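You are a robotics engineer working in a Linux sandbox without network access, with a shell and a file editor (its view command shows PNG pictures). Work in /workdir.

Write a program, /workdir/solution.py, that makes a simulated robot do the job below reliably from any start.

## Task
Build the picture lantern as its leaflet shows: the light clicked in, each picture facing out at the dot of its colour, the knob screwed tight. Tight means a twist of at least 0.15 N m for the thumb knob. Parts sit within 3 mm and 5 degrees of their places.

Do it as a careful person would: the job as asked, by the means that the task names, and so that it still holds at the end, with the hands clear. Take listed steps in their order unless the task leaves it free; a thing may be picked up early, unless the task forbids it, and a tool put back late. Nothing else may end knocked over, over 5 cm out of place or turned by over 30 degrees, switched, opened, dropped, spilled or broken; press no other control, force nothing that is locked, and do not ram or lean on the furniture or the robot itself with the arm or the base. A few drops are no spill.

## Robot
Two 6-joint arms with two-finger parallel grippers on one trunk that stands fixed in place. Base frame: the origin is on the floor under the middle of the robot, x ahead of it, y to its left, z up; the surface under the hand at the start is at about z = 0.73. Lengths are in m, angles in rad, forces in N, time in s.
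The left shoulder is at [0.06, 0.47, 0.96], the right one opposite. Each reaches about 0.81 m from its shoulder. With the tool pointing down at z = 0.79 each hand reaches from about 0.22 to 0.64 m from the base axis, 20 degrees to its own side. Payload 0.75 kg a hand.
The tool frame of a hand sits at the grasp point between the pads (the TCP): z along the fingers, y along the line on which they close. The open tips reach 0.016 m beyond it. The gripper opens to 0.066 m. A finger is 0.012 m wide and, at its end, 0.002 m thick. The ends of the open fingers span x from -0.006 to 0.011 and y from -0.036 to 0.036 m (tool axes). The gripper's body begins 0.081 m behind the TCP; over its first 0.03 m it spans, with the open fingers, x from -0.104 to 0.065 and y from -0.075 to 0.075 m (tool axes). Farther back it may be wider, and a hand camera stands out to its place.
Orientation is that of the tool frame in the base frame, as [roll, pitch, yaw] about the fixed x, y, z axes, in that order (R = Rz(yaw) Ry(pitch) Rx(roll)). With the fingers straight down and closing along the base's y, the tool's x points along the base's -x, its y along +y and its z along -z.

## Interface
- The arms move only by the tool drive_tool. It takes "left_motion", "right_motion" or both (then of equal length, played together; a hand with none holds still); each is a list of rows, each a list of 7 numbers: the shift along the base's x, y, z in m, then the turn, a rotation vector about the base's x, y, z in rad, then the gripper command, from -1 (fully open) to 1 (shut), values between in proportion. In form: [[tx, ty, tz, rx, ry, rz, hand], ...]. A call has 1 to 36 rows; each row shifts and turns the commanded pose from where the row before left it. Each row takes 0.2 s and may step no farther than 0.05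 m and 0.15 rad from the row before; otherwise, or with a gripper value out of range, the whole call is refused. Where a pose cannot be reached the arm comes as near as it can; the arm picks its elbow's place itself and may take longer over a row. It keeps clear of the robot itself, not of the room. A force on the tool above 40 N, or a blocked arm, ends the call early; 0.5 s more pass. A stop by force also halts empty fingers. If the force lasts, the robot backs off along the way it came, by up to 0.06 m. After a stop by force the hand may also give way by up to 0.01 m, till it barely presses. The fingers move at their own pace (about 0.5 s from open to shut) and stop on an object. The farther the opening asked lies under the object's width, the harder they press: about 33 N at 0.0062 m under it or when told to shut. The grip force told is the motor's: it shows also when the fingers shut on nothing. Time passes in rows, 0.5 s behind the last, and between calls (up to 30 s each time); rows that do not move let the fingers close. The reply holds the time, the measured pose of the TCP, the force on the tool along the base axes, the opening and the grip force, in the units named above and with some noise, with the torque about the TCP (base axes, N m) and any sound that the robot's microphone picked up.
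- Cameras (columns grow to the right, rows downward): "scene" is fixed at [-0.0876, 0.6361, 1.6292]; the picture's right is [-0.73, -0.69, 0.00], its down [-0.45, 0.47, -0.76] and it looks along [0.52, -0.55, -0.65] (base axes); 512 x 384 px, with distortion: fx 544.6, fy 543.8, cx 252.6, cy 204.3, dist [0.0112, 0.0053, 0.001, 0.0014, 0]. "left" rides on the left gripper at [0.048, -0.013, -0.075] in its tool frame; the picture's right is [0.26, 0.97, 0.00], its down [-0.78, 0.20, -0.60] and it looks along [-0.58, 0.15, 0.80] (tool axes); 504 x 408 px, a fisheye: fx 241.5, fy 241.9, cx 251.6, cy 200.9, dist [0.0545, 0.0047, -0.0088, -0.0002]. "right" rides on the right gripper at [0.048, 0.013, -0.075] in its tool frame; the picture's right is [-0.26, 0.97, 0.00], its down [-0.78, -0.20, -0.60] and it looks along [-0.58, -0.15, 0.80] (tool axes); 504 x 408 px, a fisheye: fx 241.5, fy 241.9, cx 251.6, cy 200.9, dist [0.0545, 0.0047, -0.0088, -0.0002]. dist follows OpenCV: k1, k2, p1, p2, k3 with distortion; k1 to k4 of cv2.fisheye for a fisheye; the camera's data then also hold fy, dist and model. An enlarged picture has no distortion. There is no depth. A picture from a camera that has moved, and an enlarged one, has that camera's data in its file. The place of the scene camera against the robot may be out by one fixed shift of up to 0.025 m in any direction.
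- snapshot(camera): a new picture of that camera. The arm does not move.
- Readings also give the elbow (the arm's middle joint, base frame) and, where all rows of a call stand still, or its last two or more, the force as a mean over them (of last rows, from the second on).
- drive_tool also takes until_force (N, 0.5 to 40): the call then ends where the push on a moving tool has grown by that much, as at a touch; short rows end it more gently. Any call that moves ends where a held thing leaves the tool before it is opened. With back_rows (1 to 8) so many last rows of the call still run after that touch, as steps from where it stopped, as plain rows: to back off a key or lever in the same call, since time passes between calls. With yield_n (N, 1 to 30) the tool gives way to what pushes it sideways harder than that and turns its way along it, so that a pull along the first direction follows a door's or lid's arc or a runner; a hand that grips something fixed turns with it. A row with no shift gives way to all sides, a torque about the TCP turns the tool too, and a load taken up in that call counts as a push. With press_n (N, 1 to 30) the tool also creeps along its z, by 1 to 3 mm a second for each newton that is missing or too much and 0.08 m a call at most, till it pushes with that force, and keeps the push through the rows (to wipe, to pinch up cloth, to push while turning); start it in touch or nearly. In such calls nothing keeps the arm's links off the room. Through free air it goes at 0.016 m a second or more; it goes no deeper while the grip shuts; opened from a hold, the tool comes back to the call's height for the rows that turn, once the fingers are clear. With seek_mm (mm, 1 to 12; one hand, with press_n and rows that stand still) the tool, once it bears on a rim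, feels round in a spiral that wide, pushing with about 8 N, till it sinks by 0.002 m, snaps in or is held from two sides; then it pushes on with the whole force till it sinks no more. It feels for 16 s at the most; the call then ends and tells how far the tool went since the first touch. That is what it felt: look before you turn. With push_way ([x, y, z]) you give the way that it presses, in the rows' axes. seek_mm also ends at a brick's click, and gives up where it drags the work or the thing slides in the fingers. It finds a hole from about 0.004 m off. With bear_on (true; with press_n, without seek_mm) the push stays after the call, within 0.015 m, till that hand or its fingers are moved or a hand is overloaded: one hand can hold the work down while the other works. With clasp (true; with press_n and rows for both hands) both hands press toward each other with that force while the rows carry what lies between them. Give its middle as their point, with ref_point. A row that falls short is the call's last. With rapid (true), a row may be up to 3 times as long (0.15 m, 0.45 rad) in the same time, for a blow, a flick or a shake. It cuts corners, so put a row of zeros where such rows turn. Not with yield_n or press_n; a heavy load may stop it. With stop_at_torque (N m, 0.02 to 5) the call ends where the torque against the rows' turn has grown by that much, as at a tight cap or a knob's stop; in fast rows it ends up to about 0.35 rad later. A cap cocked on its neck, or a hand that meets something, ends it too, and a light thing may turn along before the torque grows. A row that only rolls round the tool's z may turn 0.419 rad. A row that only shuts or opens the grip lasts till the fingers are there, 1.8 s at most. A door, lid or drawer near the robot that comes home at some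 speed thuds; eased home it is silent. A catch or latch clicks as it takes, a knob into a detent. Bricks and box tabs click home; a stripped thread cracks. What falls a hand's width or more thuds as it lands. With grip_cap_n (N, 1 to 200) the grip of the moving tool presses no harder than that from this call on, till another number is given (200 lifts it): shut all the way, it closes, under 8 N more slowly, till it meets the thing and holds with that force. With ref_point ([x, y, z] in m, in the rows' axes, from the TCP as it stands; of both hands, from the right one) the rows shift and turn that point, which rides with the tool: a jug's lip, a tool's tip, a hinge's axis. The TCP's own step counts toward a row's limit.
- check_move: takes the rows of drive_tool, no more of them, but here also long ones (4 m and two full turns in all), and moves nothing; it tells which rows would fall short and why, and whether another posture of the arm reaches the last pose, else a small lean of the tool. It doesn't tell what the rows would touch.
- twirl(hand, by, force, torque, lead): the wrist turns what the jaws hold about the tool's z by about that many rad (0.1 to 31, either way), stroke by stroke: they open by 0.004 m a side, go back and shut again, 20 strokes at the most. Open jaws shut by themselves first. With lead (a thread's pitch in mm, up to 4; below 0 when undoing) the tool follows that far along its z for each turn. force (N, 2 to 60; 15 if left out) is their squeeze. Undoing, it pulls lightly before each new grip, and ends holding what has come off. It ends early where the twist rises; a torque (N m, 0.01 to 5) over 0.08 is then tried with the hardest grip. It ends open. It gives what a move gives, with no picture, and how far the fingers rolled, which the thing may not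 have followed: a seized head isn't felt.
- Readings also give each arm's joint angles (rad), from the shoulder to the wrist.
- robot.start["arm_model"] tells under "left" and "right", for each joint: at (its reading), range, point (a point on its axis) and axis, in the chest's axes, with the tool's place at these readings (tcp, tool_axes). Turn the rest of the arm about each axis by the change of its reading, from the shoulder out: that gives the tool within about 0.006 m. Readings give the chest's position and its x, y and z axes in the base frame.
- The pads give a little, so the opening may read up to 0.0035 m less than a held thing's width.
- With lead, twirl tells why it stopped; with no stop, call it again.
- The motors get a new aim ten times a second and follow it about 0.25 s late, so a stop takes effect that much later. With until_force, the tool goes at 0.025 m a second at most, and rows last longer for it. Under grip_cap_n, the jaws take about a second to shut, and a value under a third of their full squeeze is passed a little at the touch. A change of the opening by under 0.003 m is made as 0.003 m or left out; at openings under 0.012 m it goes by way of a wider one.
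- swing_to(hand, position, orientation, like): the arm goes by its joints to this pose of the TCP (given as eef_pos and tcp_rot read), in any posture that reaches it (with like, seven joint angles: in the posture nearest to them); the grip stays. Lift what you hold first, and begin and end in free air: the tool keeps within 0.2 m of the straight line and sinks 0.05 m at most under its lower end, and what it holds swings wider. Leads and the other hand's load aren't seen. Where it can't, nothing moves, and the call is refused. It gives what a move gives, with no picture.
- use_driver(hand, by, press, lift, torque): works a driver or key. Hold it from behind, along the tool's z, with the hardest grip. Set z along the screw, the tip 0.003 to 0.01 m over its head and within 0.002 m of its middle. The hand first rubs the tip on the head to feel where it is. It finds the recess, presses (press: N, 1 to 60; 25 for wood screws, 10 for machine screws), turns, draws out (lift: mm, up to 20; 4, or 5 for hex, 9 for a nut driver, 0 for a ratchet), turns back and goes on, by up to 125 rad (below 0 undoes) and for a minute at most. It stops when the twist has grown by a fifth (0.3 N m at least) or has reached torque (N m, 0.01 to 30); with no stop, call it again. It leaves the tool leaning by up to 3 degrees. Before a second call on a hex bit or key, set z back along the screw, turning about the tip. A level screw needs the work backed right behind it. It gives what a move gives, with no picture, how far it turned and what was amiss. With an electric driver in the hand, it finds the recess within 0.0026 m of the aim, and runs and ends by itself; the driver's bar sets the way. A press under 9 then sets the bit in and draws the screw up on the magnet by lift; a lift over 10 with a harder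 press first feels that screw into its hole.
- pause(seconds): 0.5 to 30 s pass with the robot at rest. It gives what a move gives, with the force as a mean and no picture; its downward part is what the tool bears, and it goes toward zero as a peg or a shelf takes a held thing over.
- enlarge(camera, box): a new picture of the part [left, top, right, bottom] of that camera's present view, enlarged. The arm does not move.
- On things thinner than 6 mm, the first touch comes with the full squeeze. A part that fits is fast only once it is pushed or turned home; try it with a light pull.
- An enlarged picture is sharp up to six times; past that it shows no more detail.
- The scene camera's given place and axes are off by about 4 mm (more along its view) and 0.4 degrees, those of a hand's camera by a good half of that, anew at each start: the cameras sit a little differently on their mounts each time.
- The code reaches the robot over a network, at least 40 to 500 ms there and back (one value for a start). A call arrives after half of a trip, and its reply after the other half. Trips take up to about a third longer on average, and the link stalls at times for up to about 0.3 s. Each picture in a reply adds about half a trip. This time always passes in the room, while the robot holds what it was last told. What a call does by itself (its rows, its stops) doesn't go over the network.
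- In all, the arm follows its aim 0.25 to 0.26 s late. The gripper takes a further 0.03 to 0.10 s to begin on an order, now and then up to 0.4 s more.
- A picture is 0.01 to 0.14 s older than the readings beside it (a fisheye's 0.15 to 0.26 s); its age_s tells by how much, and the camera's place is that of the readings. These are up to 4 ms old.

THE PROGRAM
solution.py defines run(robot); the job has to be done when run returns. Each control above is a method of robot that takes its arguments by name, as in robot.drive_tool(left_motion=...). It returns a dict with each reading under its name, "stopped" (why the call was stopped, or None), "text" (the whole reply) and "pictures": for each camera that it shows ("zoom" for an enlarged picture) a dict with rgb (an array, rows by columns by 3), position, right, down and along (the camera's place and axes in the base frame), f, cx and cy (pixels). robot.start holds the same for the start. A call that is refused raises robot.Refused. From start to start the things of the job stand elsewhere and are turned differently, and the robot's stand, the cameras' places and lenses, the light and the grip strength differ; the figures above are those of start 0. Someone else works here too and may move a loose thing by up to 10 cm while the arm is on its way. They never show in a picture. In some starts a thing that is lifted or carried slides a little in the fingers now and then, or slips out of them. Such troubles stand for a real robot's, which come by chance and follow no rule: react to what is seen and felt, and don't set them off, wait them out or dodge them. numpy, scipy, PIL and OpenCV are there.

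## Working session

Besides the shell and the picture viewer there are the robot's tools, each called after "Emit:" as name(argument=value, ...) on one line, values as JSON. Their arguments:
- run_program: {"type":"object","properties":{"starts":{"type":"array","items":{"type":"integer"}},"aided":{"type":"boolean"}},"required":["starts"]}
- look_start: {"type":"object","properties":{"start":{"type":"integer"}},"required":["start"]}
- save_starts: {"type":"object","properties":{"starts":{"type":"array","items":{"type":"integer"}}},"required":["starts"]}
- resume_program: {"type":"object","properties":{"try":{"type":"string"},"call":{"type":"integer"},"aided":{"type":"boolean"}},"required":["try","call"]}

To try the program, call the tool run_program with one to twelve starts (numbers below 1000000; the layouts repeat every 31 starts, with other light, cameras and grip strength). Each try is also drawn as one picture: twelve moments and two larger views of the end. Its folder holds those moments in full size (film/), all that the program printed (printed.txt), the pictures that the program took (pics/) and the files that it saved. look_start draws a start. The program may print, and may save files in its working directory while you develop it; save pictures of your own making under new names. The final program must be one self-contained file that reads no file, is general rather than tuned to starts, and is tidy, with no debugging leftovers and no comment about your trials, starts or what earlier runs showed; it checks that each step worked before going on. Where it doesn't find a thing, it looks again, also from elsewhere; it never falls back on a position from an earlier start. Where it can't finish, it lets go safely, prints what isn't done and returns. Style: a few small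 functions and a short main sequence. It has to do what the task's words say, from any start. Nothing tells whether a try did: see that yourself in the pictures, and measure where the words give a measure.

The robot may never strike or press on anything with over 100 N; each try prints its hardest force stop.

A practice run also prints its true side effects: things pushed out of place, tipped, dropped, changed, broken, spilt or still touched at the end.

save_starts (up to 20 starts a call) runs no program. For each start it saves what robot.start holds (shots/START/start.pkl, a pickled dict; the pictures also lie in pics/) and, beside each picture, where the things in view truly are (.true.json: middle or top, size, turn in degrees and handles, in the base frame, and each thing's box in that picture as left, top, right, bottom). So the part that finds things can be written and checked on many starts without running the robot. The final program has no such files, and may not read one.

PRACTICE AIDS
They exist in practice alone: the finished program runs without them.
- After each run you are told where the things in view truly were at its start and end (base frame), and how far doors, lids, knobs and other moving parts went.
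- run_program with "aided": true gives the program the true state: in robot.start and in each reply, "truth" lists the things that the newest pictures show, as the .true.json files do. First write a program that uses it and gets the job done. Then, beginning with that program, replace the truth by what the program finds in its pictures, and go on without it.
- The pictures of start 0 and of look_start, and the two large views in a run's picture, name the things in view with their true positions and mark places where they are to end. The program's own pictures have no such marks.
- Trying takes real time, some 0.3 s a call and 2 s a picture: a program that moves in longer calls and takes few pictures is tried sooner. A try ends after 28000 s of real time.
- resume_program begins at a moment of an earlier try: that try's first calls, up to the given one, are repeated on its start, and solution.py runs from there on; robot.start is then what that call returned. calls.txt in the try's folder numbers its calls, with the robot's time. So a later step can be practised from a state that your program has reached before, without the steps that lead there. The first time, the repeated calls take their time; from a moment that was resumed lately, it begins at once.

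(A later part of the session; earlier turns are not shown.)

```bash
cd /workdir; cat src/g_skills.py src/d_arm.py
```

```text
# ---------------------------------------------------------------- taking and placing

def jaw_opening(kind):
    return min(KINDS[kind].width + 24, 66)


def holds(arm, kind):
    """Whether the fingers have stopped at this kind's width."""
    return abs(arm.width / MM - 0.95 * KINDS[kind].width + 0.3) < 1.5 + 0.07 * KINDS[kind].width


def grips(kind, most_lean):
    """Tool poses in a thing's frame; the fingers close along its x or an axis that looks alike."""
    leans = np.radians([lean for lean in range(-170, 181, 10) if abs(lean) <= min(most_lean, KINDS[kind].lean)])
    poses = [pose(np.array(KINDS[kind].point) * MM, pointing(side * np.pi / 2, lean)) @ pose(-CONTACT)
             for side in ((1,) if KINDS[kind].turns > 4 else (1, -1)) for lean in leans]
    return np.concatenate([alike(kind, np.eye(4), 24) @ grip for grip in poses])


def strain(arm, T, height):
    """How awkward these tool poses are, with the ways up and back from them; endless where out of reach."""
    ease = np.min([arm.ease(near) for near in (T, raised(T, height), backed(T, 0.06))], 0)
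    lean = np.pi - tilt(T)
    cost = lean ** 2 + 0.5 * lean + 4 * (0.3 - ease).clip(0) + 0.06 * np.abs(arm.inverse(T)[..., 5])
    return np.where((ease > 0.03) & (lean < 62 * DEG), cost, np.inf)


def plan(bench, thing, goals, height=0.05, most_lean=180, via=()):
    """The easiest arm, grip and goal with which the thing can be taken and brought there, if there is any."""
    if KINDS[thing.kind].turns > 4:
        thing.pose = min(alike(thing.kind, thing.pose), key=lambda T: abs(T[2, 0]))
    options, goals, others = grips(thing.kind, most_lean), np.array(goals), bench.obstacles(thing)
    stations = [*goals, *via, thing.pose]
    costs = np.array([strain(arm, thing.pose @ options, 0.04) + strain(arm, goals[:, None] @ options, height) for arm in bench.arms])
    hand = hand_shape(round(jaw_opening(thing.kind)))
    fixed = [other for other in others if not (via and thing.carrier and thing.carrier in (other, other.carrier))]

    @functools.cache
    def free(station, grip):
        T, about = raised(stations[station] @ options[grip], 0.006), fixed if station < len(stations) - 1 else others
        return all(other.gap(hand, near) > bench.margin and other.gap(SHAPES["body"], near) > 0.01 + 2 * bench.margin
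                   for near in (T, backed(T, 0.04)) for other in about)

    for index in np.argsort(costs, axis=None)[:np.isfinite(costs).sum()]:
        arm, goal, grip = np.unravel_index(index, costs.shape)
        if all(free(station, grip) for station in (*range(len(goals), len(stations)), goal)):
            return bench.arms[arm], options[grip], goals[goal]


def refit(bench, arm, thing, span=0.012, doubt=(0.004, 0.04), turns=()):
    """Correct the thing's pose from one close look; it may also have turned by about one of these rotation vectors."""
    view = arm.picture(np.concatenate([thing.corners + span * way for way in (X, -X, Y, -Y)]))
    for best in locate([view], thing, [thing.pose @ turned(turn) for turn in (0 * Z, *turns)], span, doubt, bench.things, 2 + len(turns))[:1]:
        note_fit("refit", [view], [best], [t for t in bench.things if t is not thing], between(thing.pose, best.pose) * 1e3)  # DEV
        if best.quality > 0.55:
            thing.pose = likest(thing.kind, best.pose, thing.pose)
            return
    if thing is not arm.held:
        raise Failure("the " + thing.kind + " isn't where it was")


def grasp(bench, arm, thing, grip):
    log("plan", thing.kind, arm.name, 180 - tilt(thing.pose @ grip) / DEG, "tilt", tilt(thing.pose) / DEG)  # DEV
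    arm.open(jaw_opening(thing.kind) * MM)
    bench.travel(arm, backed(thing.pose @ grip, 0.06))
    for back in (0.06, 0.025):
        arm.settle(backed(thing.pose @ grip, back), 0.003)
        refit(bench, arm, thing, turns=np.outer((0.05, -0.05, 0.1, -0.1), Y) if thing.kind == "panel" else ())
    arm.settle(backed(thing.pose @ grip, 0.008), 0.002)
    arm.settle(thing.pose @ grip, 0.0015)
    log("at grip", between(thing.pose @ grip, arm.pose) * 1e3)  # DEV
    arm.open(0)
    log("shut", arm.width * 1e3, arm.reply[arm.name + "_finger_force"], between(thing.pose @ grip, arm.pose) * 1e3)  # DEV
    if not holds(arm, thing.kind):
        raise Failure("the fingers missed the " + thing.kind)


def pick(bench, arm, thing, grip):
    grasp(bench, arm, thing, grip)
    thing.attach(arm)
    thing.local, arm.held, start = pose(-carry(thing.local @ grip, CONTACT)[1] * Y) @ thing.local, thing, arm.pose
    arm.slide(raised(start, 0.02), 0.005)
    arm.settle(raised(start, 0.11 if bench.base.gap(thing.shape, raised(thing.pose, -0.02)) < 0.004 else 0.04), 0.005)
    refit(bench, arm, thing, 0.006, (0.002, 0.04))


def let_go(arm, kind):
    if arm.held:
        arm.held.attach(None)
    arm.held = None
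    arm.open(jaw_opening(kind) * MM)
    arm.slide(backed(arm.pose, 0.012), 0.006)
    arm.slide(backed(arm.pose, 0.04))


def put(bench, arm, goal):
    """Set the held thing down on the table."""
    thing = arm.held
    bench.travel(arm, raised(goal, 0.035) @ inv(thing.local))
    refit(bench, arm, thing, 0.008, (0.002, 0.05))
    arm.settle(raised(goal, 0.01) @ inv(thing.local), 0.002)
    arm.slide(raised(goal, -0.003) @ inv(thing.local), 0.004, learn=False)
    arm.press(thing.middle, 2)
    log("put", between(goal, thing.pose) * 1e3)  # DEV
    let_go(arm, thing.kind)


def free_spots(bench, thing):
    """Places on the table, away from the workplace, those with the most room round them first."""
    places = np.array([[x, y, TABLE + 0.02] for x in np.arange(0.27, 0.46, 0.03) for y in np.arange(-0.42, 0.45, 0.04) if y < 0.13 or x < 0.32])
    others = [other for other in bench.things if other is not thing]

    def room(place):
        gaps = [other.shape.distance(carry(inv(other.pose), [place])) for other in others]
        return min(*gaps, norm((place - bench.reserved)[:, :2], axis=1).min() - 0.12, 0.08)

    return sorted((place for place in places if room(place) > 0.02), key=lambda place: 0.03 * norm(place - thing.middle) - room(place))


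def rests(bench, thing):
    """Sets of like poses in which the thing can be left on the table: upright ones and lying ones."""
    places, kind = free_spots(bench, thing), thing.kind
    upright = [resting(kind, place, 0, 0) for place in places if kind not in ("post", "panel")]
    lying = [resting(kind, place, np.pi / 2, bearing(bench.nearer(place).shoulder - place) + turn)
             for place in places[:8] for turn in (0, 1.57, -1.57, 0.8, -0.8, 2.3, -2.3) if 90 in KINDS[kind].tilts]
    return [[alike(kind, T, 12) for T in poses] for poses in (upright, lying)]


def set_aside(bench, thing, *wishes):
    """Move a thing to a free spot from which a plan with these wishes works; one that is upside down may have to lie on its side first."""
    (upright, lying), start = rests(bench, thing), thing.pose
    raising = [sum(map(list, upright[:3]), [])]
    stages = [(stop, wishes or raising) for stop in upright + lying] + [(stop, raising) for stop in lying if wishes and tilt(start) > 2]
    for stop, then in stages:
        thing.pose = stop[0]
        handy, thing.pose = plan(bench, thing, *then), start
        if choice := handy and plan(bench, thing, stop):
            arm, grip, goal = choice
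            pick(bench, arm, thing, grip)
            put(bench, arm, goal)
            bench.inspect(thing)
            return
    raise Failure("can't reach the " + thing.kind)


def haul(bench, body, part, stops):
    """Slide a body over the table through these poses, gripping a part of it, anew where need be."""
    local = inv(body.pose) @ part.pose
    for count in range(len(stops), 0, -1):
        via = [nudged(A, share * between(A, B)) @ local for A, B in zip([body.pose] + stops, stops[:count])
               for share in np.linspace(0, 1, int(norm(between(A, B)) / 0.015) + 2)]
        if choice := plan(bench, part, via[-1:], 0, via=via):
            break
    else:
        raise Failure("can't get hold of the " + body.kind)
    arm, grip, _ = choice
    grasp(bench, arm, part, grip)
    body.attach(arm)
    try:
        for T in stops[:count]:
            arm.slide(T @ inv(body.local), 0.008, learn=False)
        log("hauled", between(T, body.pose) * 1e3)  # DEV
    finally:
        body.attach(None)
        let_go(arm, part.kind)
    if stops[count:]:
        haul(bench, body, part, stops[count:])

# ---------------------------------------------------------------- arms

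UPPER, BEND, FORE, TOOL = 0.3059, 0.1974, 0.300, 0.1997
LOWEST = np.array([-2.9, -1.7, 0.45, -1.9, 0.25, -2.92])
HIGHEST = np.array([2.9, 1.22, 2.9, 1.9, 2.1, 2.92])
DEAD_BAND = np.array([4.5, 13, 8, 2, 1.5, 3]) * 1e-3
STIFFNESS = np.array([43, 150, 120, 10, 37, 10.0])
CONTACT, PADS = np.array([(1.5, 0, 11), (4, 0, 15)]) * MM


class Failure(Exception):
    """A step didn't work."""


class OutOfReach(Failure):
    """The robot ended a move early, because the arm can't get there."""


def pointing(heading, lean=0.0):
    """Tool axes: fingers down, tipped by lean toward the heading, camera behind."""
    return rot(heading * Z) @ rot((np.pi - lean) * Y)


def spin(axis, angle):
    angle = np.asarray(angle)
    return Rotation.from_rotvec(angle.reshape(-1, 1) * axis).as_matrix().reshape(*angle.shape, 3, 3)


def sweep(corners, pace=0.035):
    """Joint angles on the way through these, each joint turning evenly, with a rest at each corner."""
    path = []
    for first, last in zip(corners, corners[1:]):
        count = int(np.max(np.abs(last - first) * [0.55, 0.55, 0.45, 0.3, 0.3, 0.27]) / pace) + 1
        path += list(np.linspace(first, last, count + 1)[count < 2 or len(path) < 2:])
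    return path


class Arm:
    """Kinematics, calibration and friction-aware motion of one arm."""

    def __init__(self, robot, name):
        self.robot, self.name, start = robot, name, robot.start
        self.shoulder = np.add(start["arm_model"][name]["point"][1], start["chest position"])
        self.errors, self.grip, self.held = np.zeros(10), -1.0, None
        self.note(start)
        self.lens = View(start["pictures"][name])
        self.mount = inv(self.read) @ self.lens.pose
        self.aim = pose(self.read[:3, 3] + 0.008 * Z, pointing(0))
        self.droop, self.way = self.q - self.inverse(self.aim), np.zeros(6)
        self.home = pose([0.29, 0.85 * self.shoulder[1], 1.0], pointing(0))
        table = np.array([[x, y, 0.73] for x in np.arange(0.24, 0.42, 0.02) for y in np.arange(-0.45, 0.5, 0.02)])
        self.register(self.tagged(self.lens))
        colours = self.lens.sample(self.lens.project(table)[None])[0, self.lens.shows(table)]
        grey = np.median(colours, 0) if len(colours) > 20 else np.ones(3)
        self.grey = 164 * (grey / grey[1]).clip(0.88, 1.12)

    @property
    def hand(self):
        return Thing("hand", self.pose, shape=hand_shape(round(self.width / MM)))

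    @property
    def pads(self):
        return carry(self.pose, PADS)

    @property
    def load(self):
        """The force with which the hand bears down, friction included."""
        return self.reply[self.name + "_ft_force"][2]

    @property
    def twist(self):
        """The torque with which the hand turns a screw inward, friction included."""
        return -self.pose[:3, 2] @ self.reply[self.name + "_moment"]

    def forward(self, q):
        pitch = q[1] + q[2]
        wrist = UPPER * spin(Y, q[1] + BEND)[:, 2] + FORE * spin(Y, pitch)[:, 2]
        R = spin(Z, q[0]) @ Rotation.from_euler("YZY", [pitch, q[3], q[4]]).as_matrix() @ spin(Z, q[5])
        return pose(self.shoulder + spin(Z, q[0]) @ wrist + TOOL * R[:, 2], R)

    def inverse(self, T):
        """Joint angles for one or many poses; a pose too far away gives the stretched arm."""
        wrist = T[..., :3, 3] - TOOL * T[..., :3, 2] - self.shoulder
        reach = norm(wrist, axis=-1)
        elbow = np.arccos(np.clip((reach ** 2 - UPPER ** 2 - FORE ** 2) / (2 * UPPER * FORE), -1, 1))
        upper = np.arccos(wrist[..., 2] / reach) - np.arctan2(FORE * np.sin(elbow), UPPER + FORE * np.cos(elbow))
        waist = np.arctan2(wrist[..., 1], wrist[..., 0])
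        M = spin(Y, -upper - elbow) @ spin(Z, -waist) @ T[..., :3, :3]
        return np.stack([waist, upper - BEND, elbow + BEND, np.arctan2(M[..., 1, 2], M[..., 0, 2]),
                         np.arccos(M[..., 2, 2].clip(-1, 1)), np.arctan2(M[..., 2, 1], -M[..., 2, 0])], -1)

    def ease(self, T):
        """How far the joints stay from their limits at these poses; below zero they are out of reach."""
        q = self.inverse(np.asarray(T))
        return np.minimum(q - LOWEST, HIGHEST - q).min(-1)

    def correction(self, q, errors):
        """From the pose that is read to the true one: joint offsets and sag under the arm's weight."""
        T = self.forward(q)
        levers = [(self.forward(q + 1e-4 * e)[2, 3] - T[2, 3]) / 1e-4 for e in np.eye(6)[1:5]]
        levers[2:] = np.tanh(np.array(levers[2:]) / 0.06)
        return self.forward(q + errors[:6] + np.r_[0, errors[6:] * levers, 0]) @ inv(T)

    def note(self, reply):
        self.reply, self.width = reply, reply[self.name + "_width"]
        self.angles = np.delete(reply[self.name + "_joint angles"], 2) * ([-1, 1, 1, -1, 1, -1] if self.name == "left" else 1)
        self.stand(pose(reply[self.name + "_eef_pos"], Rotation.from_euler("xyz", reply[self.name + "_tcp_rot"]).as_matrix()))

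    def stand(self, read):
        self.read, self.pose = read, self.correction(self.angles, self.errors) @ read
        self.q = self.inverse(self.pose)

    def renew(self):
        """Take a new calibration into account."""
        before = self.q
        self.stand(self.read)
        self.droop += self.q - before

    def send(self, aims, **options):
        rows = []
        for aim in aims:
            step = between(self.aim, aim)
            count = int(max(norm(step[:3]) / 0.048, norm(step[3:]) / 0.145)) + 1
            rows += [[*(step / count).tolist(), float(self.grip)]] * count
            self.aim = aim
        for first in range(0, len(rows), 36):
            self.note(self.robot.drive_tool(**{self.name + "_motion": rows[first:first + 36]}, **options))
            note_move(self)  # DEV
            if self.reply["stopped"]:
                self.resume()
                raise Failure(self.reply["stopped"])
            if "out of reach" in self.reply["text"]:
                log("SHORT", [line for line in self.reply["text"].split("\n") if "out of reach" in line], len(rows) - first)  # DEV
                self.resume()
                if rows[first + 36:] or norm(between(self.aim, aims[-1]) * [1, 1, 1, 0.1, 0.1, 0.1]) > 0.015:
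                    raise OutOfReach("the " + self.name + " arm can't get there")

    def resume(self):
        """After a stop the robot holds the tool where it is."""
        self.aim, self.way = self.forward(self.q - self.droop), np.zeros(6)

    def slopes(self, point):
        """How a point that rides with the tool shifts and turns with each joint."""
        at = pose(carry(inv(self.pose), point))
        return np.array([between(self.pose @ at, self.forward(self.q + 1e-5 * e) @ at) for e in np.eye(6)]).T / 1e-5

    def follow(self, path, learn=True):
        """Drive through these joint angles, leading each joint by its friction."""
        aims, anchor = [], self.q
        for q in path:
            moves = np.abs(q - anchor) > 0.002
            self.way, anchor = np.where(moves, np.sign(q - anchor), self.way), np.where(moves, q, anchor)
            aims.append(self.forward(q - self.droop + DEAD_BAND * self.way))
        self.send(aims + aims[-1:])
        if learn:
            self.droop += (self.q - path[-1]).clip(-0.06, 0.06)

    def nearest(self, goal, point):
        """Joint angles for a pose; sticky joints that barely have to turn rest, and the wrist places the point."""
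        change = self.inverse(goal) - self.q
        free = np.abs(change) > [0.003, 0.003, 0.005, 0, 0, 0]
        slopes = self.slopes(point) * np.array([1, 1, 0.3, 0.04, 0.04, 0.1])[:, None]
        return self.q + free * change + np.linalg.lstsq(slopes * free, slopes @ (change * ~free), rcond=1e-4)[0]

    def slide(self, goal, pace=0.012, learn=True, point=None):
        """Move the tool along a straight line."""
        step = between(self.pose, goal)
        count = int(max(norm(step[:3]), norm(step[3:]) * 0.15) / pace) + 1
        point = self.pose[:3, 3] if point is None else point
        poses = [nudged(self.pose, step * (i + 1) / count) for i in range(count)]
        self.follow([self.nearest(T, point) if count < 4 else self.inverse(T) for T in poses], learn)

    def settle(self, goal, within=0.0012, point=None):
        """Move to a pose nearby and correct till the point, by default the TCP, is there."""
        at = pose() if point is None else pose(carry(inv(self.pose), point))
        for _ in range(4):
            miss = between(self.pose @ at, goal @ at)
            if norm(miss * [1, 1, 0.6, 0.06, 0.06, 0.06]) < within:
                return
            self.slide(goal, point=(self.pose @ at)[:3, 3])

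    def inch(self, goal, point, drop):
        """One small step down, in which the wrist alone steers the point sideways to where the goal has it."""
        at, slopes, before = pose(carry(inv(self.pose), point)), self.slopes(point), self.q
        miss = between(self.pose @ at, goal @ at)
        turn = np.linalg.lstsq(slopes[[0, 1, 5], 3:], 0.6 * miss[[0, 1, 5]], rcond=0.02)[0]
        self.send([self.forward(self.inverse(raised(self.aim, -drop - slopes[2, 3:] @ turn)) + np.r_[0, 0, 0, turn])] * 2)
        self.way = np.where(np.abs(self.q - before) > 0.004, np.sign(self.q - before), self.way)
        if self.load < 4.5:
            self.droop = self.q - self.inverse(self.aim) + DEAD_BAND * self.way

    def press(self, point, force):
        """Push down at a point that rides with the tool."""
        load = -force * self.slopes(point)[2] / STIFFNESS
        self.follow([self.q + share * load for share in np.linspace(0, 1, int(force / 4) + 2)[1:]], learn=False)

    def rub(self, point, centre, radius, force=2.5):
        """Push down lightly while the wrist leads the point in a spiral round the centre."""
        slopes, shares = self.slopes(point), np.r_[0, np.linspace(0, 1, 33), 0]
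        steer = np.r_[np.zeros((3, 2)), inv(slopes[[0, 1, 5], 3:])[:, :2]]
        spiral = (centre - point)[:2] + radius * shares[:, None] * np.c_[np.cos(8 * np.pi * shares), np.sin(8 * np.pi * shares)]
        self.follow(self.q - force * slopes[2] / STIFFNESS + spiral @ steer.T, learn=False)

    def roll(self, angle, point, pace=0.14, **options):
        """Turn the hand, by the wrist alone, about a point between the fingers."""
        wrist, axis = pose(-TOOL * Z), unit(carry(inv(self.pose), point) + TOOL * Z)
        angles = np.r_[np.linspace(0, angle, int(abs(angle) / pace) + 2)[1:], angle]
        self.send([self.aim @ wrist @ turned(part * axis) @ inv(wrist) for part in angles], **options)

    def relax(self):
        """Stop leading the joints, so that the hand pushes nowhere."""
        self.way = np.zeros(6)
        self.follow([self.q], learn=False)

    def open(self, opening, force=200):
        grip = np.clip(1 - opening / 0.033, -1, 1)
        if grip != self.grip:
            self.grip = grip
            self.send([self.aim] * 4, grip_cap_n=force)

    def picture(self, points=None):
        """What the hand camera sees, enlarged on these points if they are given."""
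        self.lens.pose, frame = self.pose @ self.mount, None
        if points is not None:
            pixels = self.lens.project(points).clip(0, self.lens.size)
            half = max(np.ptp(pixels, axis=0).max() / 2 + 8, 45)
            middle = ((pixels.min(0) + pixels.max(0)) / 2).clip(half, self.lens.size - half)
            frame = np.r_[middle - half, middle + half].astype(int).tolist() if half < 135 else None
        reply = self.robot.enlarge(camera=self.name, box=frame) if frame else self.robot.snapshot(camera=self.name)
        view = self.register(self.tagged(View(reply["pictures"]["zoom" if frame else self.name])))
        note_picture(self, view)  # DEV
        return view

    def tagged(self, view):
        view.arm, view.read, view.angles, view.width = self, self.read, self.angles, self.width
        return view

    def register(self, view):
        """Give a view the pose that follows from the calibration."""
        tool = self.correction(view.angles, self.errors) @ view.read
        view.pose, view.blockers = tool @ self.mount, [Thing("fingers", tool, shape=hand_shape(round(view.width / MM), True)), STAND]
        return view

    def facing(self, target, distance, heading, lean, roll=0.0):
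        """The tool pose from which the camera has the target just clear of the fingertips."""
        sight = unit(np.array([-0.24, -4 * self.mount[1, 3], 1]))
        R = pointing(heading, lean) @ rot(roll * sight)
        return pose(target - R @ (distance * sight + self.mount[:3, 3]), R)
```

```bash
cd /workdir; cat src/h_seat.py; grep -h " dots " runs/0{48,52}_*/log.txt | sed 's/array//g; s/dtype=float32//g; s/  */ /g' | head -80
```

```text
# ---------------------------------------------------------------- seating parts on the base

# height of a seated part's foot over the base's underside, and how far it slides home (mm)
SEATS = {"light": (14, 12), "globe": (39.5, 8), "post": (15, 12), "panel": (26, 90), "plate": (116.3, 8), "roof": (123.3, 28), "knob": (157.3, 9)}
HOVER = 0.025


def depth(thing):
    return SEATS[thing.kind][1] * MM


def seat_pose(kind, side=0):
    at = {"post": (46, 46), "panel": (46, 0)}.get(kind, (0, 0))
    return turned(side * np.pi / 2 * Z) @ pose(np.array([*at, SEATS[kind][0]]) * MM)


def lantern(bench):
    return [bench.base] + [thing for thing in bench.things if thing.carrier is bench.base]


def post_watcher(bench, watcher, mouth, tools, face=None):
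    """Bring a hand to where it sees the mouth of a seat, clear of the other hand at these poses and not edge-on to a face."""
    hands = [Thing("hand", T, shape=hand_shape(40)) for T in tools]
    points = np.r_[mouth + circle(8, 4, sides=6) * MM, bench.base.corners[4:] + MM * Z]
    poses = bench.viewpoints(watcher, (mouth + bench.base.middle) / 2, (0.28, 0.33, 0.39), (0, 0.35, -0.35, 0.7, -0.7, 1, -1), (0.75, 0.55))
    poses = [T for T in poses if bench.gaps(watcher, T, hands).min() > 0.04]
    poses = [T for T in poses if face is None or abs(unit((T @ watcher.mount)[:3, 3] - mouth) @ face) > 0.3] or poses
    if not poses:
        raise Failure("can't watch the seat")
    watcher.open(0.066)
    bench.travel(watcher, bench.clearest(watcher, poses, points, lantern(bench) + hands)[0])
    try:
        refit(bench, watcher, bench.base, 0.02, (0.01, 0.05))
    except Failure:
        bench.inspect(bench.base)
        raise


def whereabouts(bench, arm, thing, view):
    """Where the part should be, and then where it may have slid or swivelled to between the fingers."""
    T, pads = thing.pose, arm.pose @ pose(CONTACT)
    yield T
    swivels = [pads @ turned(angle * Y) @ inv(pads) @ T for angle in np.linspace(-0.5, 0.5, 11)]
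    yield from [trial.pose for trial in locate([view], thing, swivels, 0.014, (0.004, 0.05), bench.things)[:2]]


def observe(bench, arm, thing, mouth):
    """Fit the part and the lantern in the pictures of both hands, and return these."""
    base, watcher = bench.base, bench.partner(arm)
    near = arm.picture(np.r_[thing.corners, mouth + circle(50, 0) * MM])
    far = watcher.picture(np.r_[thing.corners, base.corners])
    far.blockers.append(arm.hand)
    start, told, fits = base.pose, far.pose, []
    things = [thing] + [part for part in lantern(bench) if part is not thing]
    for thing.pose in whereabouts(bench, arm, thing, far):
        base.pose, far.pose = start, bench.mismatch @ told
        doubts = {thing: (0.002, 0.03), base: (0.003, 0.02), far: (0.003, 0.01)}
        fit([near, far], things, doubts, (20, 20, 12, 8, 5, 3, 2), bench.things)
        fits.append((thing.quality, base.quality, thing.pose, base.pose, far.pose))
        if thing.quality > 0.75:
            break
    thing.quality, base.quality, thing.pose, base.pose, far.pose = max(fits, key=lambda found: sum(found[:2]))
    bench.mismatch = far.pose @ inv(told)
    note_fit("observe", [near, far], things, bench.things, "mis", (carry(bench.mismatch, mouth) - mouth) * 1e3, [round(f[0], 2) for f in fits])  # DEV
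    if thing.quality < 0.45 or base.quality < 0.5:
        raise Failure("lost sight of the " + thing.kind)
    return [near, far]


def offset(bench, thing, place):
    """Shift and turn from the seat to the part, in the seat's axes."""
    T = inv(bench.base.pose @ place) @ thing.pose
    return between(np.eye(4), likest(thing.kind, T, np.eye(4)))


def tool_over(bench, thing, place, height=0.0):
    """The tool pose that holds the part this high over a place on the base."""
    return likest(thing.kind, bench.base.pose @ raised(place, height), thing.pose) @ inv(thing.local)


def way_in(bench, arm, place, attempt):
    """The part's pose on the base for each height over the mouth of its seat.

    A panel goes in tilted: one corner finds its groove and leans on it, which lines up the other.
    From one attempt to the next the corners take turns, and the aim shifts a little."""
    def stage(end, height):
        shift = np.interp(height / MM, (-7, -5, 1.5, 2.5), (1, 2, 2, -1.5)) * Y + (0, 0, 1, 1, -1)[attempt] * X
        return raised(place, depth(arm.held) + height) @ pose(end * shift * MM, rot(-end * 5.5 * DEG * X))

    ease = {end: arm.ease(tool_over(bench, arm.held, stage(end, HOVER))) for end in ((1, -1) if arm.held.kind == "panel" else (0,))}
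    ends = sorted(ease, key=ease.get, reverse=True)
    return functools.partial(stage, ends[-1] if attempt % 2 and ease[ends[-1]] > 0.03 else ends[0])


def align(bench, arm, stage, mouth):
    """Bring the part to a pose on the base, till the pictures agree with the readings."""
    thing = arm.held
    for _ in range(3):
        arm.slide(tool_over(bench, thing, stage), point=thing.pose[:3, 3])
        before = offset(bench, thing, stage)
        observe(bench, arm, thing, mouth)
        change = offset(bench, thing, stage) - before
        log("align", offset(bench, thing, stage) * 1e3, "change", change * 1e3)  # DEV
        if norm(change * [1, 1, 0.5, 0.02, 0.02, 0.03]) < 0.0015 and norm(before[:2]) < 0.004:
            return


def descend(bench, arm, place, stage, floor, drop):
    """Inch the part down, through its poses for each height over the mouth; tells whether it got to the floor."""
    thing, heights = arm.held, [1] * 10
    while (height := offset(bench, thing, place)[2] - depth(thing)) > floor:
        log("enter", height * 1e3, offset(bench, thing, stage(height))[[0, 1, 3, 4]] * 1e3)  # DEV
        if height > heights[-10 if height > 0.005 else -4] - 0.0015 or len(heights) > 40 or len(heights) > 10 and arm.load > 7:
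            return False
        heights.append(height)
        arm.inch(tool_over(bench, thing, stage(height)), thing.pose[:3, 3], drop)
    return True


def enter(bench, arm, place, mouth, attempt=0):
    """Line the part up over its seat and inch it into the mouth."""
    stage, panel = way_in(bench, arm, place, attempt), arm.held.kind == "panel"
    align(bench, arm, stage(0.015 if panel else 0.012), mouth)
    descend(bench, arm, place, stage, -0.009 if panel else -0.004, 0.0024)


def in_grooves(bench, panel, place):
    """Whether both lower corners of the panel are in the grooves of the posts."""
    corners = np.outer((1, -1), 0.0405 * Y)
    misses = carry(nudged(np.eye(4), offset(bench, panel, place)), corners) - corners
    log("grooves", misses.ravel() * 1e3)  # DEV
    return (np.abs(misses) < [0.003, 0.0045, depth(panel) - 0.0035]).all()


def splay(bench, views, place):
    """How far the two posts beside a panel's place are forced apart, as by a panel that has missed a groove."""
    centre, spread = (bench.base.pose @ place)[:3, 3], 0.0
    for post in sorted(bench.all("post"), key=lambda post: norm(post.middle - centre))[:2]:
        way, others = unit((post.middle - centre) * [1, 1, 0]), [thing for thing in bench.things if thing is not post]
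        trials = [Thing("post", nudged(post.pose, np.r_[0, 0, 0, lean * np.cross(Z, way)])) for lean in (0, 0.04, 0.08, 0.12)]
        for trial in trials:
            fit(views, [trial], {trial: (0.001, 0.03)}, (8, 5, 3, 2), others)
        best = max(trials, key=lambda trial: trial.quality)
        spread += (best.middle - post.middle) @ way * (best.quality > 0.6)
    log("splay", spread * 1e3)  # DEV
    return spread


def glide(bench, arm, place, mouth):
    """Set the panel upright and let it down the grooves, making sure on the way that it runs in both."""
    panel = arm.held
    for floor in (-0.035, 0.0065 - depth(panel)):
        observe(bench, arm, panel, mouth)
        if not in_grooves(bench, panel, place):
            return
        arm.slide(tool_over(bench, panel, place, offset(bench, panel, place)[2] - 0.004), 0.003, point=panel.pose[:3, 3])
        descend(bench, arm, place, lambda height: raised(place, depth(panel) + height), floor, 0.005)


def sink(bench, arm, place, slack):
    """Lower the part to the bottom of its seat, rubbing it about where it catches."""
    thing, stalls = arm.held, 0
    while (height := offset(bench, thing, place)[2]) > slack and stalls < 3:
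        aim = max(-0.002 - 0.002 * stalls, height - (0.007 if height > depth(thing) - 0.014 else 0.012))
        arm.slide(tool_over(bench, thing, place, aim), 0.003, False, thing.pose[:3, 3])
        log("sink", offset(bench, thing, place) * 1e3)  # DEV
        if offset(bench, thing, place)[2] > max(height - 0.0012, slack):
            stalls += 1
            arm.rub(thing.pose[:3, 3], (bench.base.pose @ place)[:3, 3], (1 + 1.5 * stalls) * MM)
            log("rubbed", offset(bench, thing, place) * 1e3)  # DEV


def bring(bench, arm, place):
    """Carry the held part over its seat, with the other hand watching; returns the seat's mouth."""
    thing, target = arm.held, bench.base.pose @ place
    mouth = carry(target, depth(thing) * Z)
    tools = [raised(target, height) @ inv(thing.local) for height in (0, depth(thing) + HOVER)]
    tools += list(alike("knob", tools[0], 12)) if thing.kind == "knob" else []
    post_watcher(bench, bench.partner(arm), mouth, tools, target[:3, 0] if thing.kind == "panel" else None)
    bench.travel(arm, tools[1])
    refit(bench, arm, thing, 0.006, (0.002, 0.05))
    bench.mismatch = np.eye(4)
    observe(bench, arm, thing, mouth)
    return mouth


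def is_down(bench, views, thing, place, slack):
    """Whether the held part is deep enough in its seat to be let go."""
    height = offset(bench, thing, place)[2]
    log("seated?", offset(bench, thing, place) * 1e3)  # DEV
    if thing.kind == "panel":
        return (height < slack or height < 0.012 and in_grooves(bench, thing, place)) and splay(bench, views, place) < 0.008
    return height < slack


def seat(bench, arm, place, slack):
    """Put the held part into its seat, till at most the slack is left, and let go."""
    thing, mouth = arm.held, bring(bench, arm, place)
    for attempt in range(5):
        enter(bench, arm, place, mouth, attempt)
        if thing.kind == "panel":
            glide(bench, arm, place, mouth)
        else:
            sink(bench, arm, place, slack - 0.001)
        if is_down(bench, observe(bench, arm, thing, mouth), thing, place, slack):
            let_go(arm, thing.kind)
            return confirm(bench, arm, thing, place, slack)
        arm.slide(raised(arm.pose, depth(thing) + HOVER - offset(bench, thing, place)[2]), 0.004)
    raise Failure("the " + thing.kind + " doesn't go in")


def sits(bench, views, thing, place, slack):
    """Whether the part is at its place; of a panel, the upper edge and the posts tell."""
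    miss = offset(bench, thing, place)
    log("released", miss * 1e3)  # DEV
    if thing.kind == "panel":
        return miss[2] < 0.004 and abs(miss[0] + 0.088 * miss[4]) < 0.005 and abs(miss[5]) < 0.08 and splay(bench, views, place) < 0.004
    return miss[2] < slack + 0.0005 and norm(miss[:2]) < 0.003 and norm(miss[3:]) < 0.08 + 0.04 * (thing.shape.radius < 0.04)


def confirm(bench, arm, thing, place, slack):
    """Check that a part sits in its seat, and count it to the lantern from then on."""
    thing.attach(None)
    for _ in range(2):
        thing.pose = likest(thing.kind, bench.base.pose @ place, thing.pose)
        if sits(bench, observe(bench, arm, thing, thing.middle), thing, place, slack):
            thing.carrier, thing.local = bench.base, place
            return
    raise Failure("the " + thing.kind + " doesn't sit right")


def fetch(bench, thing, place, most_lean):
    """Take the part in a grip that suits its seat; returns the arm, with the seat as turned for that grip."""
    for _ in range(4):
        if holder := [arm for arm in bench.arms if arm.held is thing]:
            return holder[0], thing.seat
        if thing.carrier is None:
            bench.inspect(thing)
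        seats = place[None] if thing.kind == "panel" else alike(thing.kind, place, 24)
        wishes = bench.base.pose @ seats, depth(thing) + HOVER, most_lean
        if choice := plan(bench, thing, *wishes):
            thing.seat = inv(bench.base.pose) @ choice[2]
            pick(bench, choice[0], thing, choice[1])
            return choice[0], thing.seat
        set_aside(bench, thing, *wishes)
    raise Failure("can't get a good grip on the " + thing.kind)


def poke(bench, arm, point):
    """Set the shut fingertips on a point from above."""
    others = bench.obstacles()
    poses = [pose(point + 0.016 * Z, pointing(bearing(point - arm.shoulder) + turn, lean) @ rot(roll * Z))
             for lean in (0, 0.3, 0.6) for turn in (0, 0.6, -0.6) for roll in (0, 0.8, -0.8, 1.6, -1.6)]
    poses = [raised(T, -0.016) @ pose(-np.array([0.002, 0, 0.016])) for T in poses]
    arm.open(0)
    T = next((T for T in poses if arm.ease(T) > 0.05 and bench.gaps(arm, raised(T, 0.008), others).min() > 0.006), None)
    if T is None:
        raise Failure("can't reach in to press")
    bench.travel(arm, raised(T, 0.03))
    arm.settle(raised(T, 0.008), 0.002)
    arm.slide(raised(T, -0.002), 0.003, learn=False)
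436 645s dots ('orange', 'green', 'purple', 'blue') [([0.26, 0.39, 0.29], ), ([-0.41, 0.37, 0.34], ), ([ 0.25, -0.42, -0.18], ), ([-0.31, -0.38, -0.11], )]
556 775s dots ('orange', 'green', 'purple', 'blue') [([0.29, 0.39, 0.27], ), ([-0.41, 0.41, 0.38], ), ([ 0.26, -0.47, -0.66], ), ([-0.29, -0.37, -0.11], )]
590 844s dots ('orange', 'green', 'purple', 'blue') [([0.27, 0.39, 0.28], ), ([-0.41, 0.41, 0.28], ), ([ 0.26, -0.47, -0.67], ), ([-0.3 , -0.37, -0.1 ], )]
610 884s dots ('orange', 'green', 'purple', 'blue') [([0.25, 0.39, 0.31], ), ([-0.41, 0.4 , 0.3 ], ), ([ 0.26, -0.46, -0.64], ), ([-0.3 , -0.37, -0.09], )]
630 924s dots ('orange', 'green', 'purple', 'blue') [([0.27, 0.39, 0.28], ), ([-0.42, 0.41, 0.29], ), ([ 0.26, -0.46, -0.67], ), ([-0.3 , -0.38, -0.12], )]
650 963s dots ('orange', 'green', 'purple', 'blue') [([0.25, 0.39, 0.31], ), ([-0.41, 0.36, 0.34], ), ([ 0.26, -0.46, -0.64], ), ([-0.3 , -0.37, -0.08], )]
424 680s dots ('green', 'purple', 'blue', 'orange') [([-0.39, 0.39, 0.28], ), ([ 0.24, -0.42, -0.18], ), ([-0.32, -0.39, -0.21], ), ([0.42, 0.56, 0.08], )]
539 831s dots ('green', 'purple', 'blue', 'orange') [([-0.39, 0.4 , 0.23], ), ([ 0.25, -0.44, -0.43], ), ([-0.28, -0.37, -0.3 ], ), ([0.44, 0.55, 0.03], )]
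616 939s dots ('green', 'purple', 'blue', 'orange') [([-0.47, 0.46, -0.02], ), ([ 0.25, -0.44, -0.44], ), ([-0.28, -0.37, -0.32], ), ([ 0.48, 0.57, -0.03], )]
712 1079s dots ('green', 'purple', 'blue', 'orange') [([-0.46, 0.46, -0.07], ), ([ 0.26, -0.45, -0.5 ], ), ([-0.25, -0.38, -0.79], ), ([ 0.47, 0.56, -0.06], )]
463 758s dots ('purple', 'blue', 'orange', 'green') [([ 0.28, -0.48, -0.28], ), ([-0.3 , -0.37, -0.1 ], ), ([ 0.52, 0.69, -0.1 ], ), ([0., 0., 0.])]
538 860s dots ('purple', 'blue', 'orange', 'green') [([ 0.31, -0.53, -0.47], ), ([-0.3 , -0.38, -0.21], ), ([ 0.53, 0.66, -0.1 ], ), ([0., 0., 0.])]
614 970s dots ('purple', 'blue', 'orange', 'green') [([ 0.31, -0.53, -0.41], ), ([-0.3 , -0.38, -0.24], ), ([ 0.53, 0.62, -0.09], ), ([0., 0., 0.])]
708 1104s dots ('purple', 'blue', 'orange', 'green') [([ 0.31, -0.53, -0.41], ), ([-0.35, -0.45, -0.62], ), ([ 0.55, 0.64, -0.15], ), ([0., 0., 0.])]
455 750s dots ('blue', 'orange', 'green', 'purple') [([-0.22, -0.29, 0.04], ), ([0.15, 0.33, 0.34], ), ([-0.38, 0.38, 0.27], ), ([ 0.27, -0.46, -0.16], )]
528 843s dots ('blue', 'orange', 'green', 'purple') [([-0.23, -0.29, 0.01], ), ([0.18, 0.33, 0.29], ), ([-0.38, 0.37, 0.26], ), ([0., 0., 0.])]
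602 934s dots ('blue', 'orange', 'green', 'purple') [([-0.22, -0.29, 0.09], ), ([0.16, 0.33, 0.33], ), ([-0.48, 0.47, -0.07], ), ([0., 0., 0.])]
695 1074s dots ('purple', 'orange', 'green', 'blue') [([0., 0., 0.]), ([0.16, 0.33, 0.33], ), ([-0.48, 0.47, -0.03], ), ([0., 0., 0.])]
447 669s dots ('purple', 'blue', 'orange', 'green') [([ 0.28, -0.48, -0.42], ), ([-0.29, -0.37, -0.17], ), ([ 0.5 , 0.62, -0.14], ), ([0., 0., 0.])]
524 771s dots ('purple', 'blue', 'orange', 'green') [([ 0.3 , -0.54, -0.63], ), ([-0.28, -0.37, -0.29], ), ([ 0.5 , 0.63, -0.13], ), ([-0.39, 0.39, 0.15], )]
602 876s dots ('purple', 'blue', 'orange', 'green') [([ 0.3 , -0.53, -0.51], ), ([-0.29, -0.38, -0.41], ), ([ 0.52, 0.62, -0.1 ], ), ([0., 0., 0.])]
696 1004s dots ('purple', 'blue', 'orange', 'green') [([ 0.3 , -0.54, -0.59], ), ([-0.35, -0.46, -0.71], ), ([ 0.53, 0.63, -0.23], ), ([0., 0., 0.])]
412 690s dots ('green', 'purple', 'blue', 'orange') [([-0.41, 0.41, 0.3 ], ), ([ 0.26, -0.44, -0.29], ), ([-0.34, -0.4 , -0.17], ), ([0.37, 0.45, 0.15], )]
507 810s dots ('green', 'purple', 'blue', 'orange') [([-0.41, 0.41, 0.32], ), ([ 0.25, -0.46, -0.55], ), ([-0.33, -0.41, -0.21], ), ([0.31, 0.44, 0.22], )]
580 910s dots ('green', 'purple', 'blue', 'orange') [([-0.48, 0.47, -0.03], ), ([ 0.25, -0.46, -0.65], ), ([-0.34, -0.39, -0.34], ), ([0.32, 0.46, 0.21], )]
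672 1047s dots ('green', 'purple', 'blue', 'orange') [([-0.48, 0.47, 0.04], ), ([ 0.25, -0.46, -0.59], ), ([0., 0., 0.]), ([0.28, 0.45, 0.25], )]
562 828s dots ('blue', 'orange', 'green', 'purple') [([-0.34, -0.3 , 0.17], ), ([0.24, 0.47, 0.24], ), ([-0.43, 0.43, 0.38], ), ([ 0.25, -0.44, -0.04], )]
638 922s dots ('blue', 'orange', 'green', 'purple') [([-0.35, -0.39, 0.04], ), ([0.29, 0.47, 0.19], ), ([-0.43, 0.43, 0.22], ), ([0., 0., 0.])]
712 1001s dots ('blue', 'orange', 'green', 'purple') [([-0.35, -0.39, 0.04], ), ([0.3 , 0.46, 0.18], ), ([0., 0., 0.]), ([0., 0., 0.])]
809 1126s dots ('blue', 'orange', 'green', 'purple') [([-0.35, -0.44, -0.25], ), ([0.29, 0.48, 0.19], ), ([0., 0., 0.]), ([0., 0., 0.])]
530 730s dots ('green', 'purple', 'blue', 'orange') [([-0.4 , 0.4 , 0.35], ), ([ 0.24, -0.41, -0.05], ), ([-0.31, -0.36, -0.07], ), ([0.41, 0.52, 0.14], )]
604 822s dots ('green', 'purple', 'blue', 'orange') [([-0.39, 0.39, 0.32], ), ([ 0.25, -0.44, -0.22], ), ([-0.27, -0.35, -0.16], ), ([0.42, 0.52, 0.12], )]
682 917s dots ('green', 'purple', 'blue', 'orange') [([-0.45, 0.44, 0.13], ), ([ 0.25, -0.43, -0.18], ), ([-0.28, -0.36, -0.08], ), ([0.47, 0.56, 0.07], )]
777 1038s dots ('green', 'purple', 'blue', 'orange') [([-0.46, 0.45, 0.1 ], ), ([ 0.24, -0.43, -0.22], ), ([-0.3 , -0.42, -0.54], ), ([0.47, 0.56, 0.03], )]
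469 702s dots ('orange', 'green', 'purple', 'blue') [([0.34, 0.41, 0.14], ), ([-0.38, 0.37, 0.21], ), ([ 0.28, -0.48, -0.4 ], ), ([-0.35, -0.41, -0.23], )]
544 787s dots ('orange', 'green', 'purple', 'blue') [([0.31, 0.41, 0.18], ), ([-0.38, 0.38, 0.25], ), ([ 0.24, -0.42, -0.77], ), ([-0.33, -0.39, -0.16], )]
616 872s dots ('orange', 'green', 'purple', 'blue') [([0.26, 0.41, 0.22], ), ([-0.39, 0.39, 0.11], ), ([ 0.23, -0.41, -0.73], ), ([-0.33, -0.39, -0.11], )]
819 1100s dots ('orange', 'green', 'purple', 'blue') [([0.33, 0.41, 0.15], ), ([-0.4 , 0.39, 0.03], ), ([ 0.23, -0.42, -0.84], ), ([0., 0., 0.])]
833 1126s dots ('orange', 'green', 'purple', 'blue') [([0.31, 0.41, 0.17], ), ([-0.4 , 0.4 , 0.05], ), ([ 0.23, -0.42, -0.78], ), ([0., 0., 0.])]
847 1153s dots ('orange', 'green', 'purple', 'blue') [([0.34, 0.41, 0.08], ), ([-0.4 , 0.4 , -0.05], ), ([ 0.23, -0.42, -0.88], ), ([0., 0., 0.])]
861 1180s dots ('orange', 'green', 'purple', 'blue') [([0.32, 0.41, 0.16], ), ([-0.4 , 0.39, 0.04], ), ([ 0.23, -0.42, -0.81], ), ([0., 0., 0.])]
875 1206s dots ('orange', 'green', 'purple', 'blue') [([0.34, 0.41, 0.09], ), ([-0.4 , 0.4 , -0.03], ), ([ 0.23, -0.43, -0.92], ), ([0., 0., 0.])]
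477 787s dots ('green', 'purple', 'blue', 'orange') [([-0.38, 0.37, 0.22], ), ([ 0.27, -0.48, -0.35], ), ([-0.3 , -0.37, -0.14], ), ([0.44, 0.56, 0.01], )]
551 896s dots ('green', 'purple', 'blue', 'orange') [([-0.39, 0.38, 0.18], ), ([ 0.3 , -0.53, -0.5 ], ), ([-0.28, -0.37, -0.22], ), ([ 0.46, 0.56, -0.01], )]
623 999s dots ('green', 'purple', 'blue', 'orange') [([0., 0., 0.]), ([ 0.31, -0.54, -0.59], ), ([-0.29, -0.37, -0.26], ), ([ 0.5 , 0.57, -0.15], )]
718 1136s dots ('green', 'purple', 'blue', 'orange') [([0., 0., 0.]), ([ 0.26, -0.46, -0.44], ), ([-0.34, -0.45, -0.61], ), ([ 0.5 , 0.57, -0.14], )]
437 725s dots ('blue', 'orange', 'green', 'purple') [([-0.34, -0.39, -0.12], ), ([0.39, 0.48, 0.08], ), ([-0.45, 0.45, 0.06], ), ([ 0.26, -0.46, -0.27], )]
513 842s dots ('blue', 'orange', 'green', 'purple') [([-0.34, -0.39, -0.08], ), ([0.4 , 0.48, 0.1 ], ), ([-0.44, 0.44, 0.07], ), ([0., 0., 0.])]
588 945s dots ('blue', 'orange', 'green', 'purple') [([-0.34, -0.38, 0.02], ), ([0.34, 0.47, 0.16], ), ([-0.67, 0.05, -0.25], ), ([0., 0., 0.])]
684 1095s dots ('blue', 'orange', 'green', 'purple') [([-0.37, -0.44, -0.22], ), ([0.42, 0.51, 0.06], ), ([-0.62, 0.08, -0.41], ), ([0., 0., 0.])]
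496 750s dots ('blue', 'orange', 'green', 'purple') [([-0.31, -0.38, -0.18], ), ([0.33, 0.4 , 0.1 ], ), ([-0.42, 0.4 , 0.04], ), ([ 0.3, -0.5, -0.5], )]
573 846s dots ('blue', 'orange', 'green', 'purple') [([-0.3 , -0.37, -0.13], ), ([0.33, 0.41, 0.13], ), ([-0.4 , 0.39, 0.11], ), ([0., 0., 0.])]
650 934s dots ('blue', 'orange', 'green', 'purple') [([-0.32, -0.37, -0.28], ), ([0.33, 0.41, 0.08], ), ([-0.5 , 0.49, -0.41], ), ([0., 0., 0.])]
744 1066s dots ('blue', 'orange', 'green', 'purple') [([-0.39, -0.37, -0.41], ), ([0.34, 0.41, 0.05], ), ([-0.48, 0.47, -0.39], ), ([0., 0., 0.])]
420 695s dots ('green', 'purple', 'blue', 'orange') [([-0.43, 0.42, 0.2 ], ), ([ 0.23, -0.41, -0.25], ), ([-0.35, -0.41, -0.3 ], ), ([0.34, 0.46, 0.15], )]
498 801s dots ('green', 'purple', 'blue', 'orange') [([-0.42, 0.41, 0.32], ), ([ 0.25, -0.47, -0.6 ], ), ([-0.35, -0.41, -0.22], ), ([0.36, 0.46, 0.14], )]
569 900s dots ('green', 'purple', 'blue', 'orange') [([-0.48, 0.46, 0.14], ), ([ 0.25, -0.47, -0.65], ), ([-0.35, -0.41, -0.23], ), ([0.42, 0.5 , 0.03], )]
662 1038s dots ('green', 'purple', 'blue', 'orange') [([-0.49, 0.47, 0.05], ), ([ 0.25, -0.47, -0.66], ), ([0., 0., 0.]), ([0.41, 0.49, 0.05], )]
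471 815s dots ('orange', 'green', 'purple', 'blue') [([0.36, 0.46, 0.05], ), ([-0.4 , 0.39, 0.18], ), ([ 0.29, -0.48, -0.52], ), ([0., 0., 0.])]
549 928s dots ('orange', 'green', 'purple', 'blue') [([0.37, 0.46, 0.11], ), ([-0.39, 0.38, 0.09], ), ([0., 0., 0.]), ([-0.29, -0.36, -0.15], )]
622 1027s dots ('orange', 'green', 'purple', 'blue') [([0.36, 0.47, 0.11], ), ([-0.48, 0.46, -0.28], ), ([0., 0., 0.]), ([0., 0., 0.])]
721 1182s dots ('orange', 'green', 'purple', 'blue') [([0.38, 0.47, 0.04], ), ([-0.49, 0.47, -0.27], ), ([0., 0., 0.]), ([0., 0., 0.])]
464 751s dots ('purple', 'blue', 'orange', 'green') [([ 0.27, -0.47, -0.16], ), ([-0.29, -0.37, -0.13], ), ([0.42, 0.56, 0.06], ), ([-0.39, 0.39, 0.24], )]
536 852s dots ('purple', 'blue', 'orange', 'green') [([ 0.3 , -0.52, -0.39], ), ([-0.29, -0.37, -0.17], ), ([0.44, 0.57, 0.04], ), ([-0.38, 0.39, 0.23], )]
608 953s dots ('purple', 'blue', 'orange', 'green') [([ 0.3 , -0.53, -0.45], ), ([-0.29, -0.37, -0.22], ), ([ 0.49, 0.6 , -0.09], ), ([0., 0., 0.])]
700 1083s dots ('purple', 'blue', 'orange', 'green') [([ 0.3 , -0.52, -0.39], ), ([-0.29, -0.42, -0.51], ), ([ 0.5 , 0.6 , -0.07], ), ([0., 0., 0.])]
493 817s dots ('green', 'purple', 'blue', 'orange') [([-0.43, 0.42, 0.23], ), ([ 0.25, -0.43, -0.32], ), ([-0.33, -0.4 , -0.29], ), ([0.37, 0.46, 0.08], )]
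565 917s dots ('green', 'purple', 'blue', 'orange') [([-0.43, 0.41, 0.16], ), ([ 0.26, -0.48, -0.73], ), ([-0.33, -0.39, -0.35], ), ([0.37, 0.46, 0.07], )]
639 1023s dots ('green', 'purple', 'blue', 'orange') [([-0.48, 0.46, 0.05], ), ([ 0.26, -0.48, -0.66], ), ([-0.33, -0.4 , -0.3 ], ), ([0.41, 0.49, 0.08], )]
734 1169s dots ('green', 'purple', 'blue', 'orange') [([-0.48, 0.47, 0.08], ), ([ 0.25, -0.48, -0.65], ), ([0., 0., 0.]), ([0.4 , 0.48, 0.1 ], )]
467 731s dots ('blue', 'orange', 'green', 'purple') [([0., 0., 0.]), ([0.28, 0.42, 0.24], ), ([-0.39, 0.37, 0.23], ), ([ 0.3 , -0.5 , -0.32], )]
537 819s dots ('purple', 'orange', 'green', 'blue') [([0., 0., 0.]), ([0.32, 0.42, 0.2 ], ), ([-0.38, 0.36, 0.23], ), ([0., 0., 0.])]
612 909s dots ('purple', 'orange', 'green', 'blue') [([0., 0., 0.]), ([0.34, 0.43, 0.15], ), ([-0.48, 0.46, -0.12], ), ([0., 0., 0.])]
432 661s dots ('blue', 'orange', 'green', 'purple') [([-0.35, -0.39, -0.09], ), ([0.34, 0.49, 0.16], ), ([-0.42, 0.43, 0.08], ), ([0., 0., 0.])]
507 765s dots ('blue', 'orange', 'green', 'purple') [([-0.35, -0.39, -0.19], ), ([0.41, 0.49, 0.08], ), ([-0.43, 0.45, -0.05], ), ([0., 0., 0.])]
582 862s dots ('blue', 'orange', 'green', 'purple') [([-0.34, -0.39, 0. ], ), ([0.41, 0.47, 0.07], ), ([0., 0., 0.]), ([0., 0., 0.])]
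676 1004s dots ('blue', 'orange', 'green', 'purple') [([-0.35, -0.43, -0.33], ), ([0.42, 0.5 , 0.08], ), ([0., 0., 0.]), ([0., 0., 0.])]
396 761s dots ('green', 'purple', 'blue', 'orange') [([-0.42, 0.4 , 0.28], ), ([ 0.25, -0.45, -0.25], ), ([-0.37, -0.42, -0.23], ), ([0.32, 0.44, 0.17], )]
469 875s dots ('green', 'purple', 'blue', 'orange') [([-0.42, 0.4 , 0.27], ), ([ 0.25, -0.48, -0.58], ), ([-0.34, -0.41, -0.28], ), ([0.29, 0.4 , 0.16], )]
540 988s dots ('green', 'purple', 'blue', 'orange') [([-0.47, 0.45, 0.16], ), ([ 0.25, -0.48, -0.54], ), ([-0.33, -0.41, -0.21], ), ([0.34, 0.43, 0.15], )]
```

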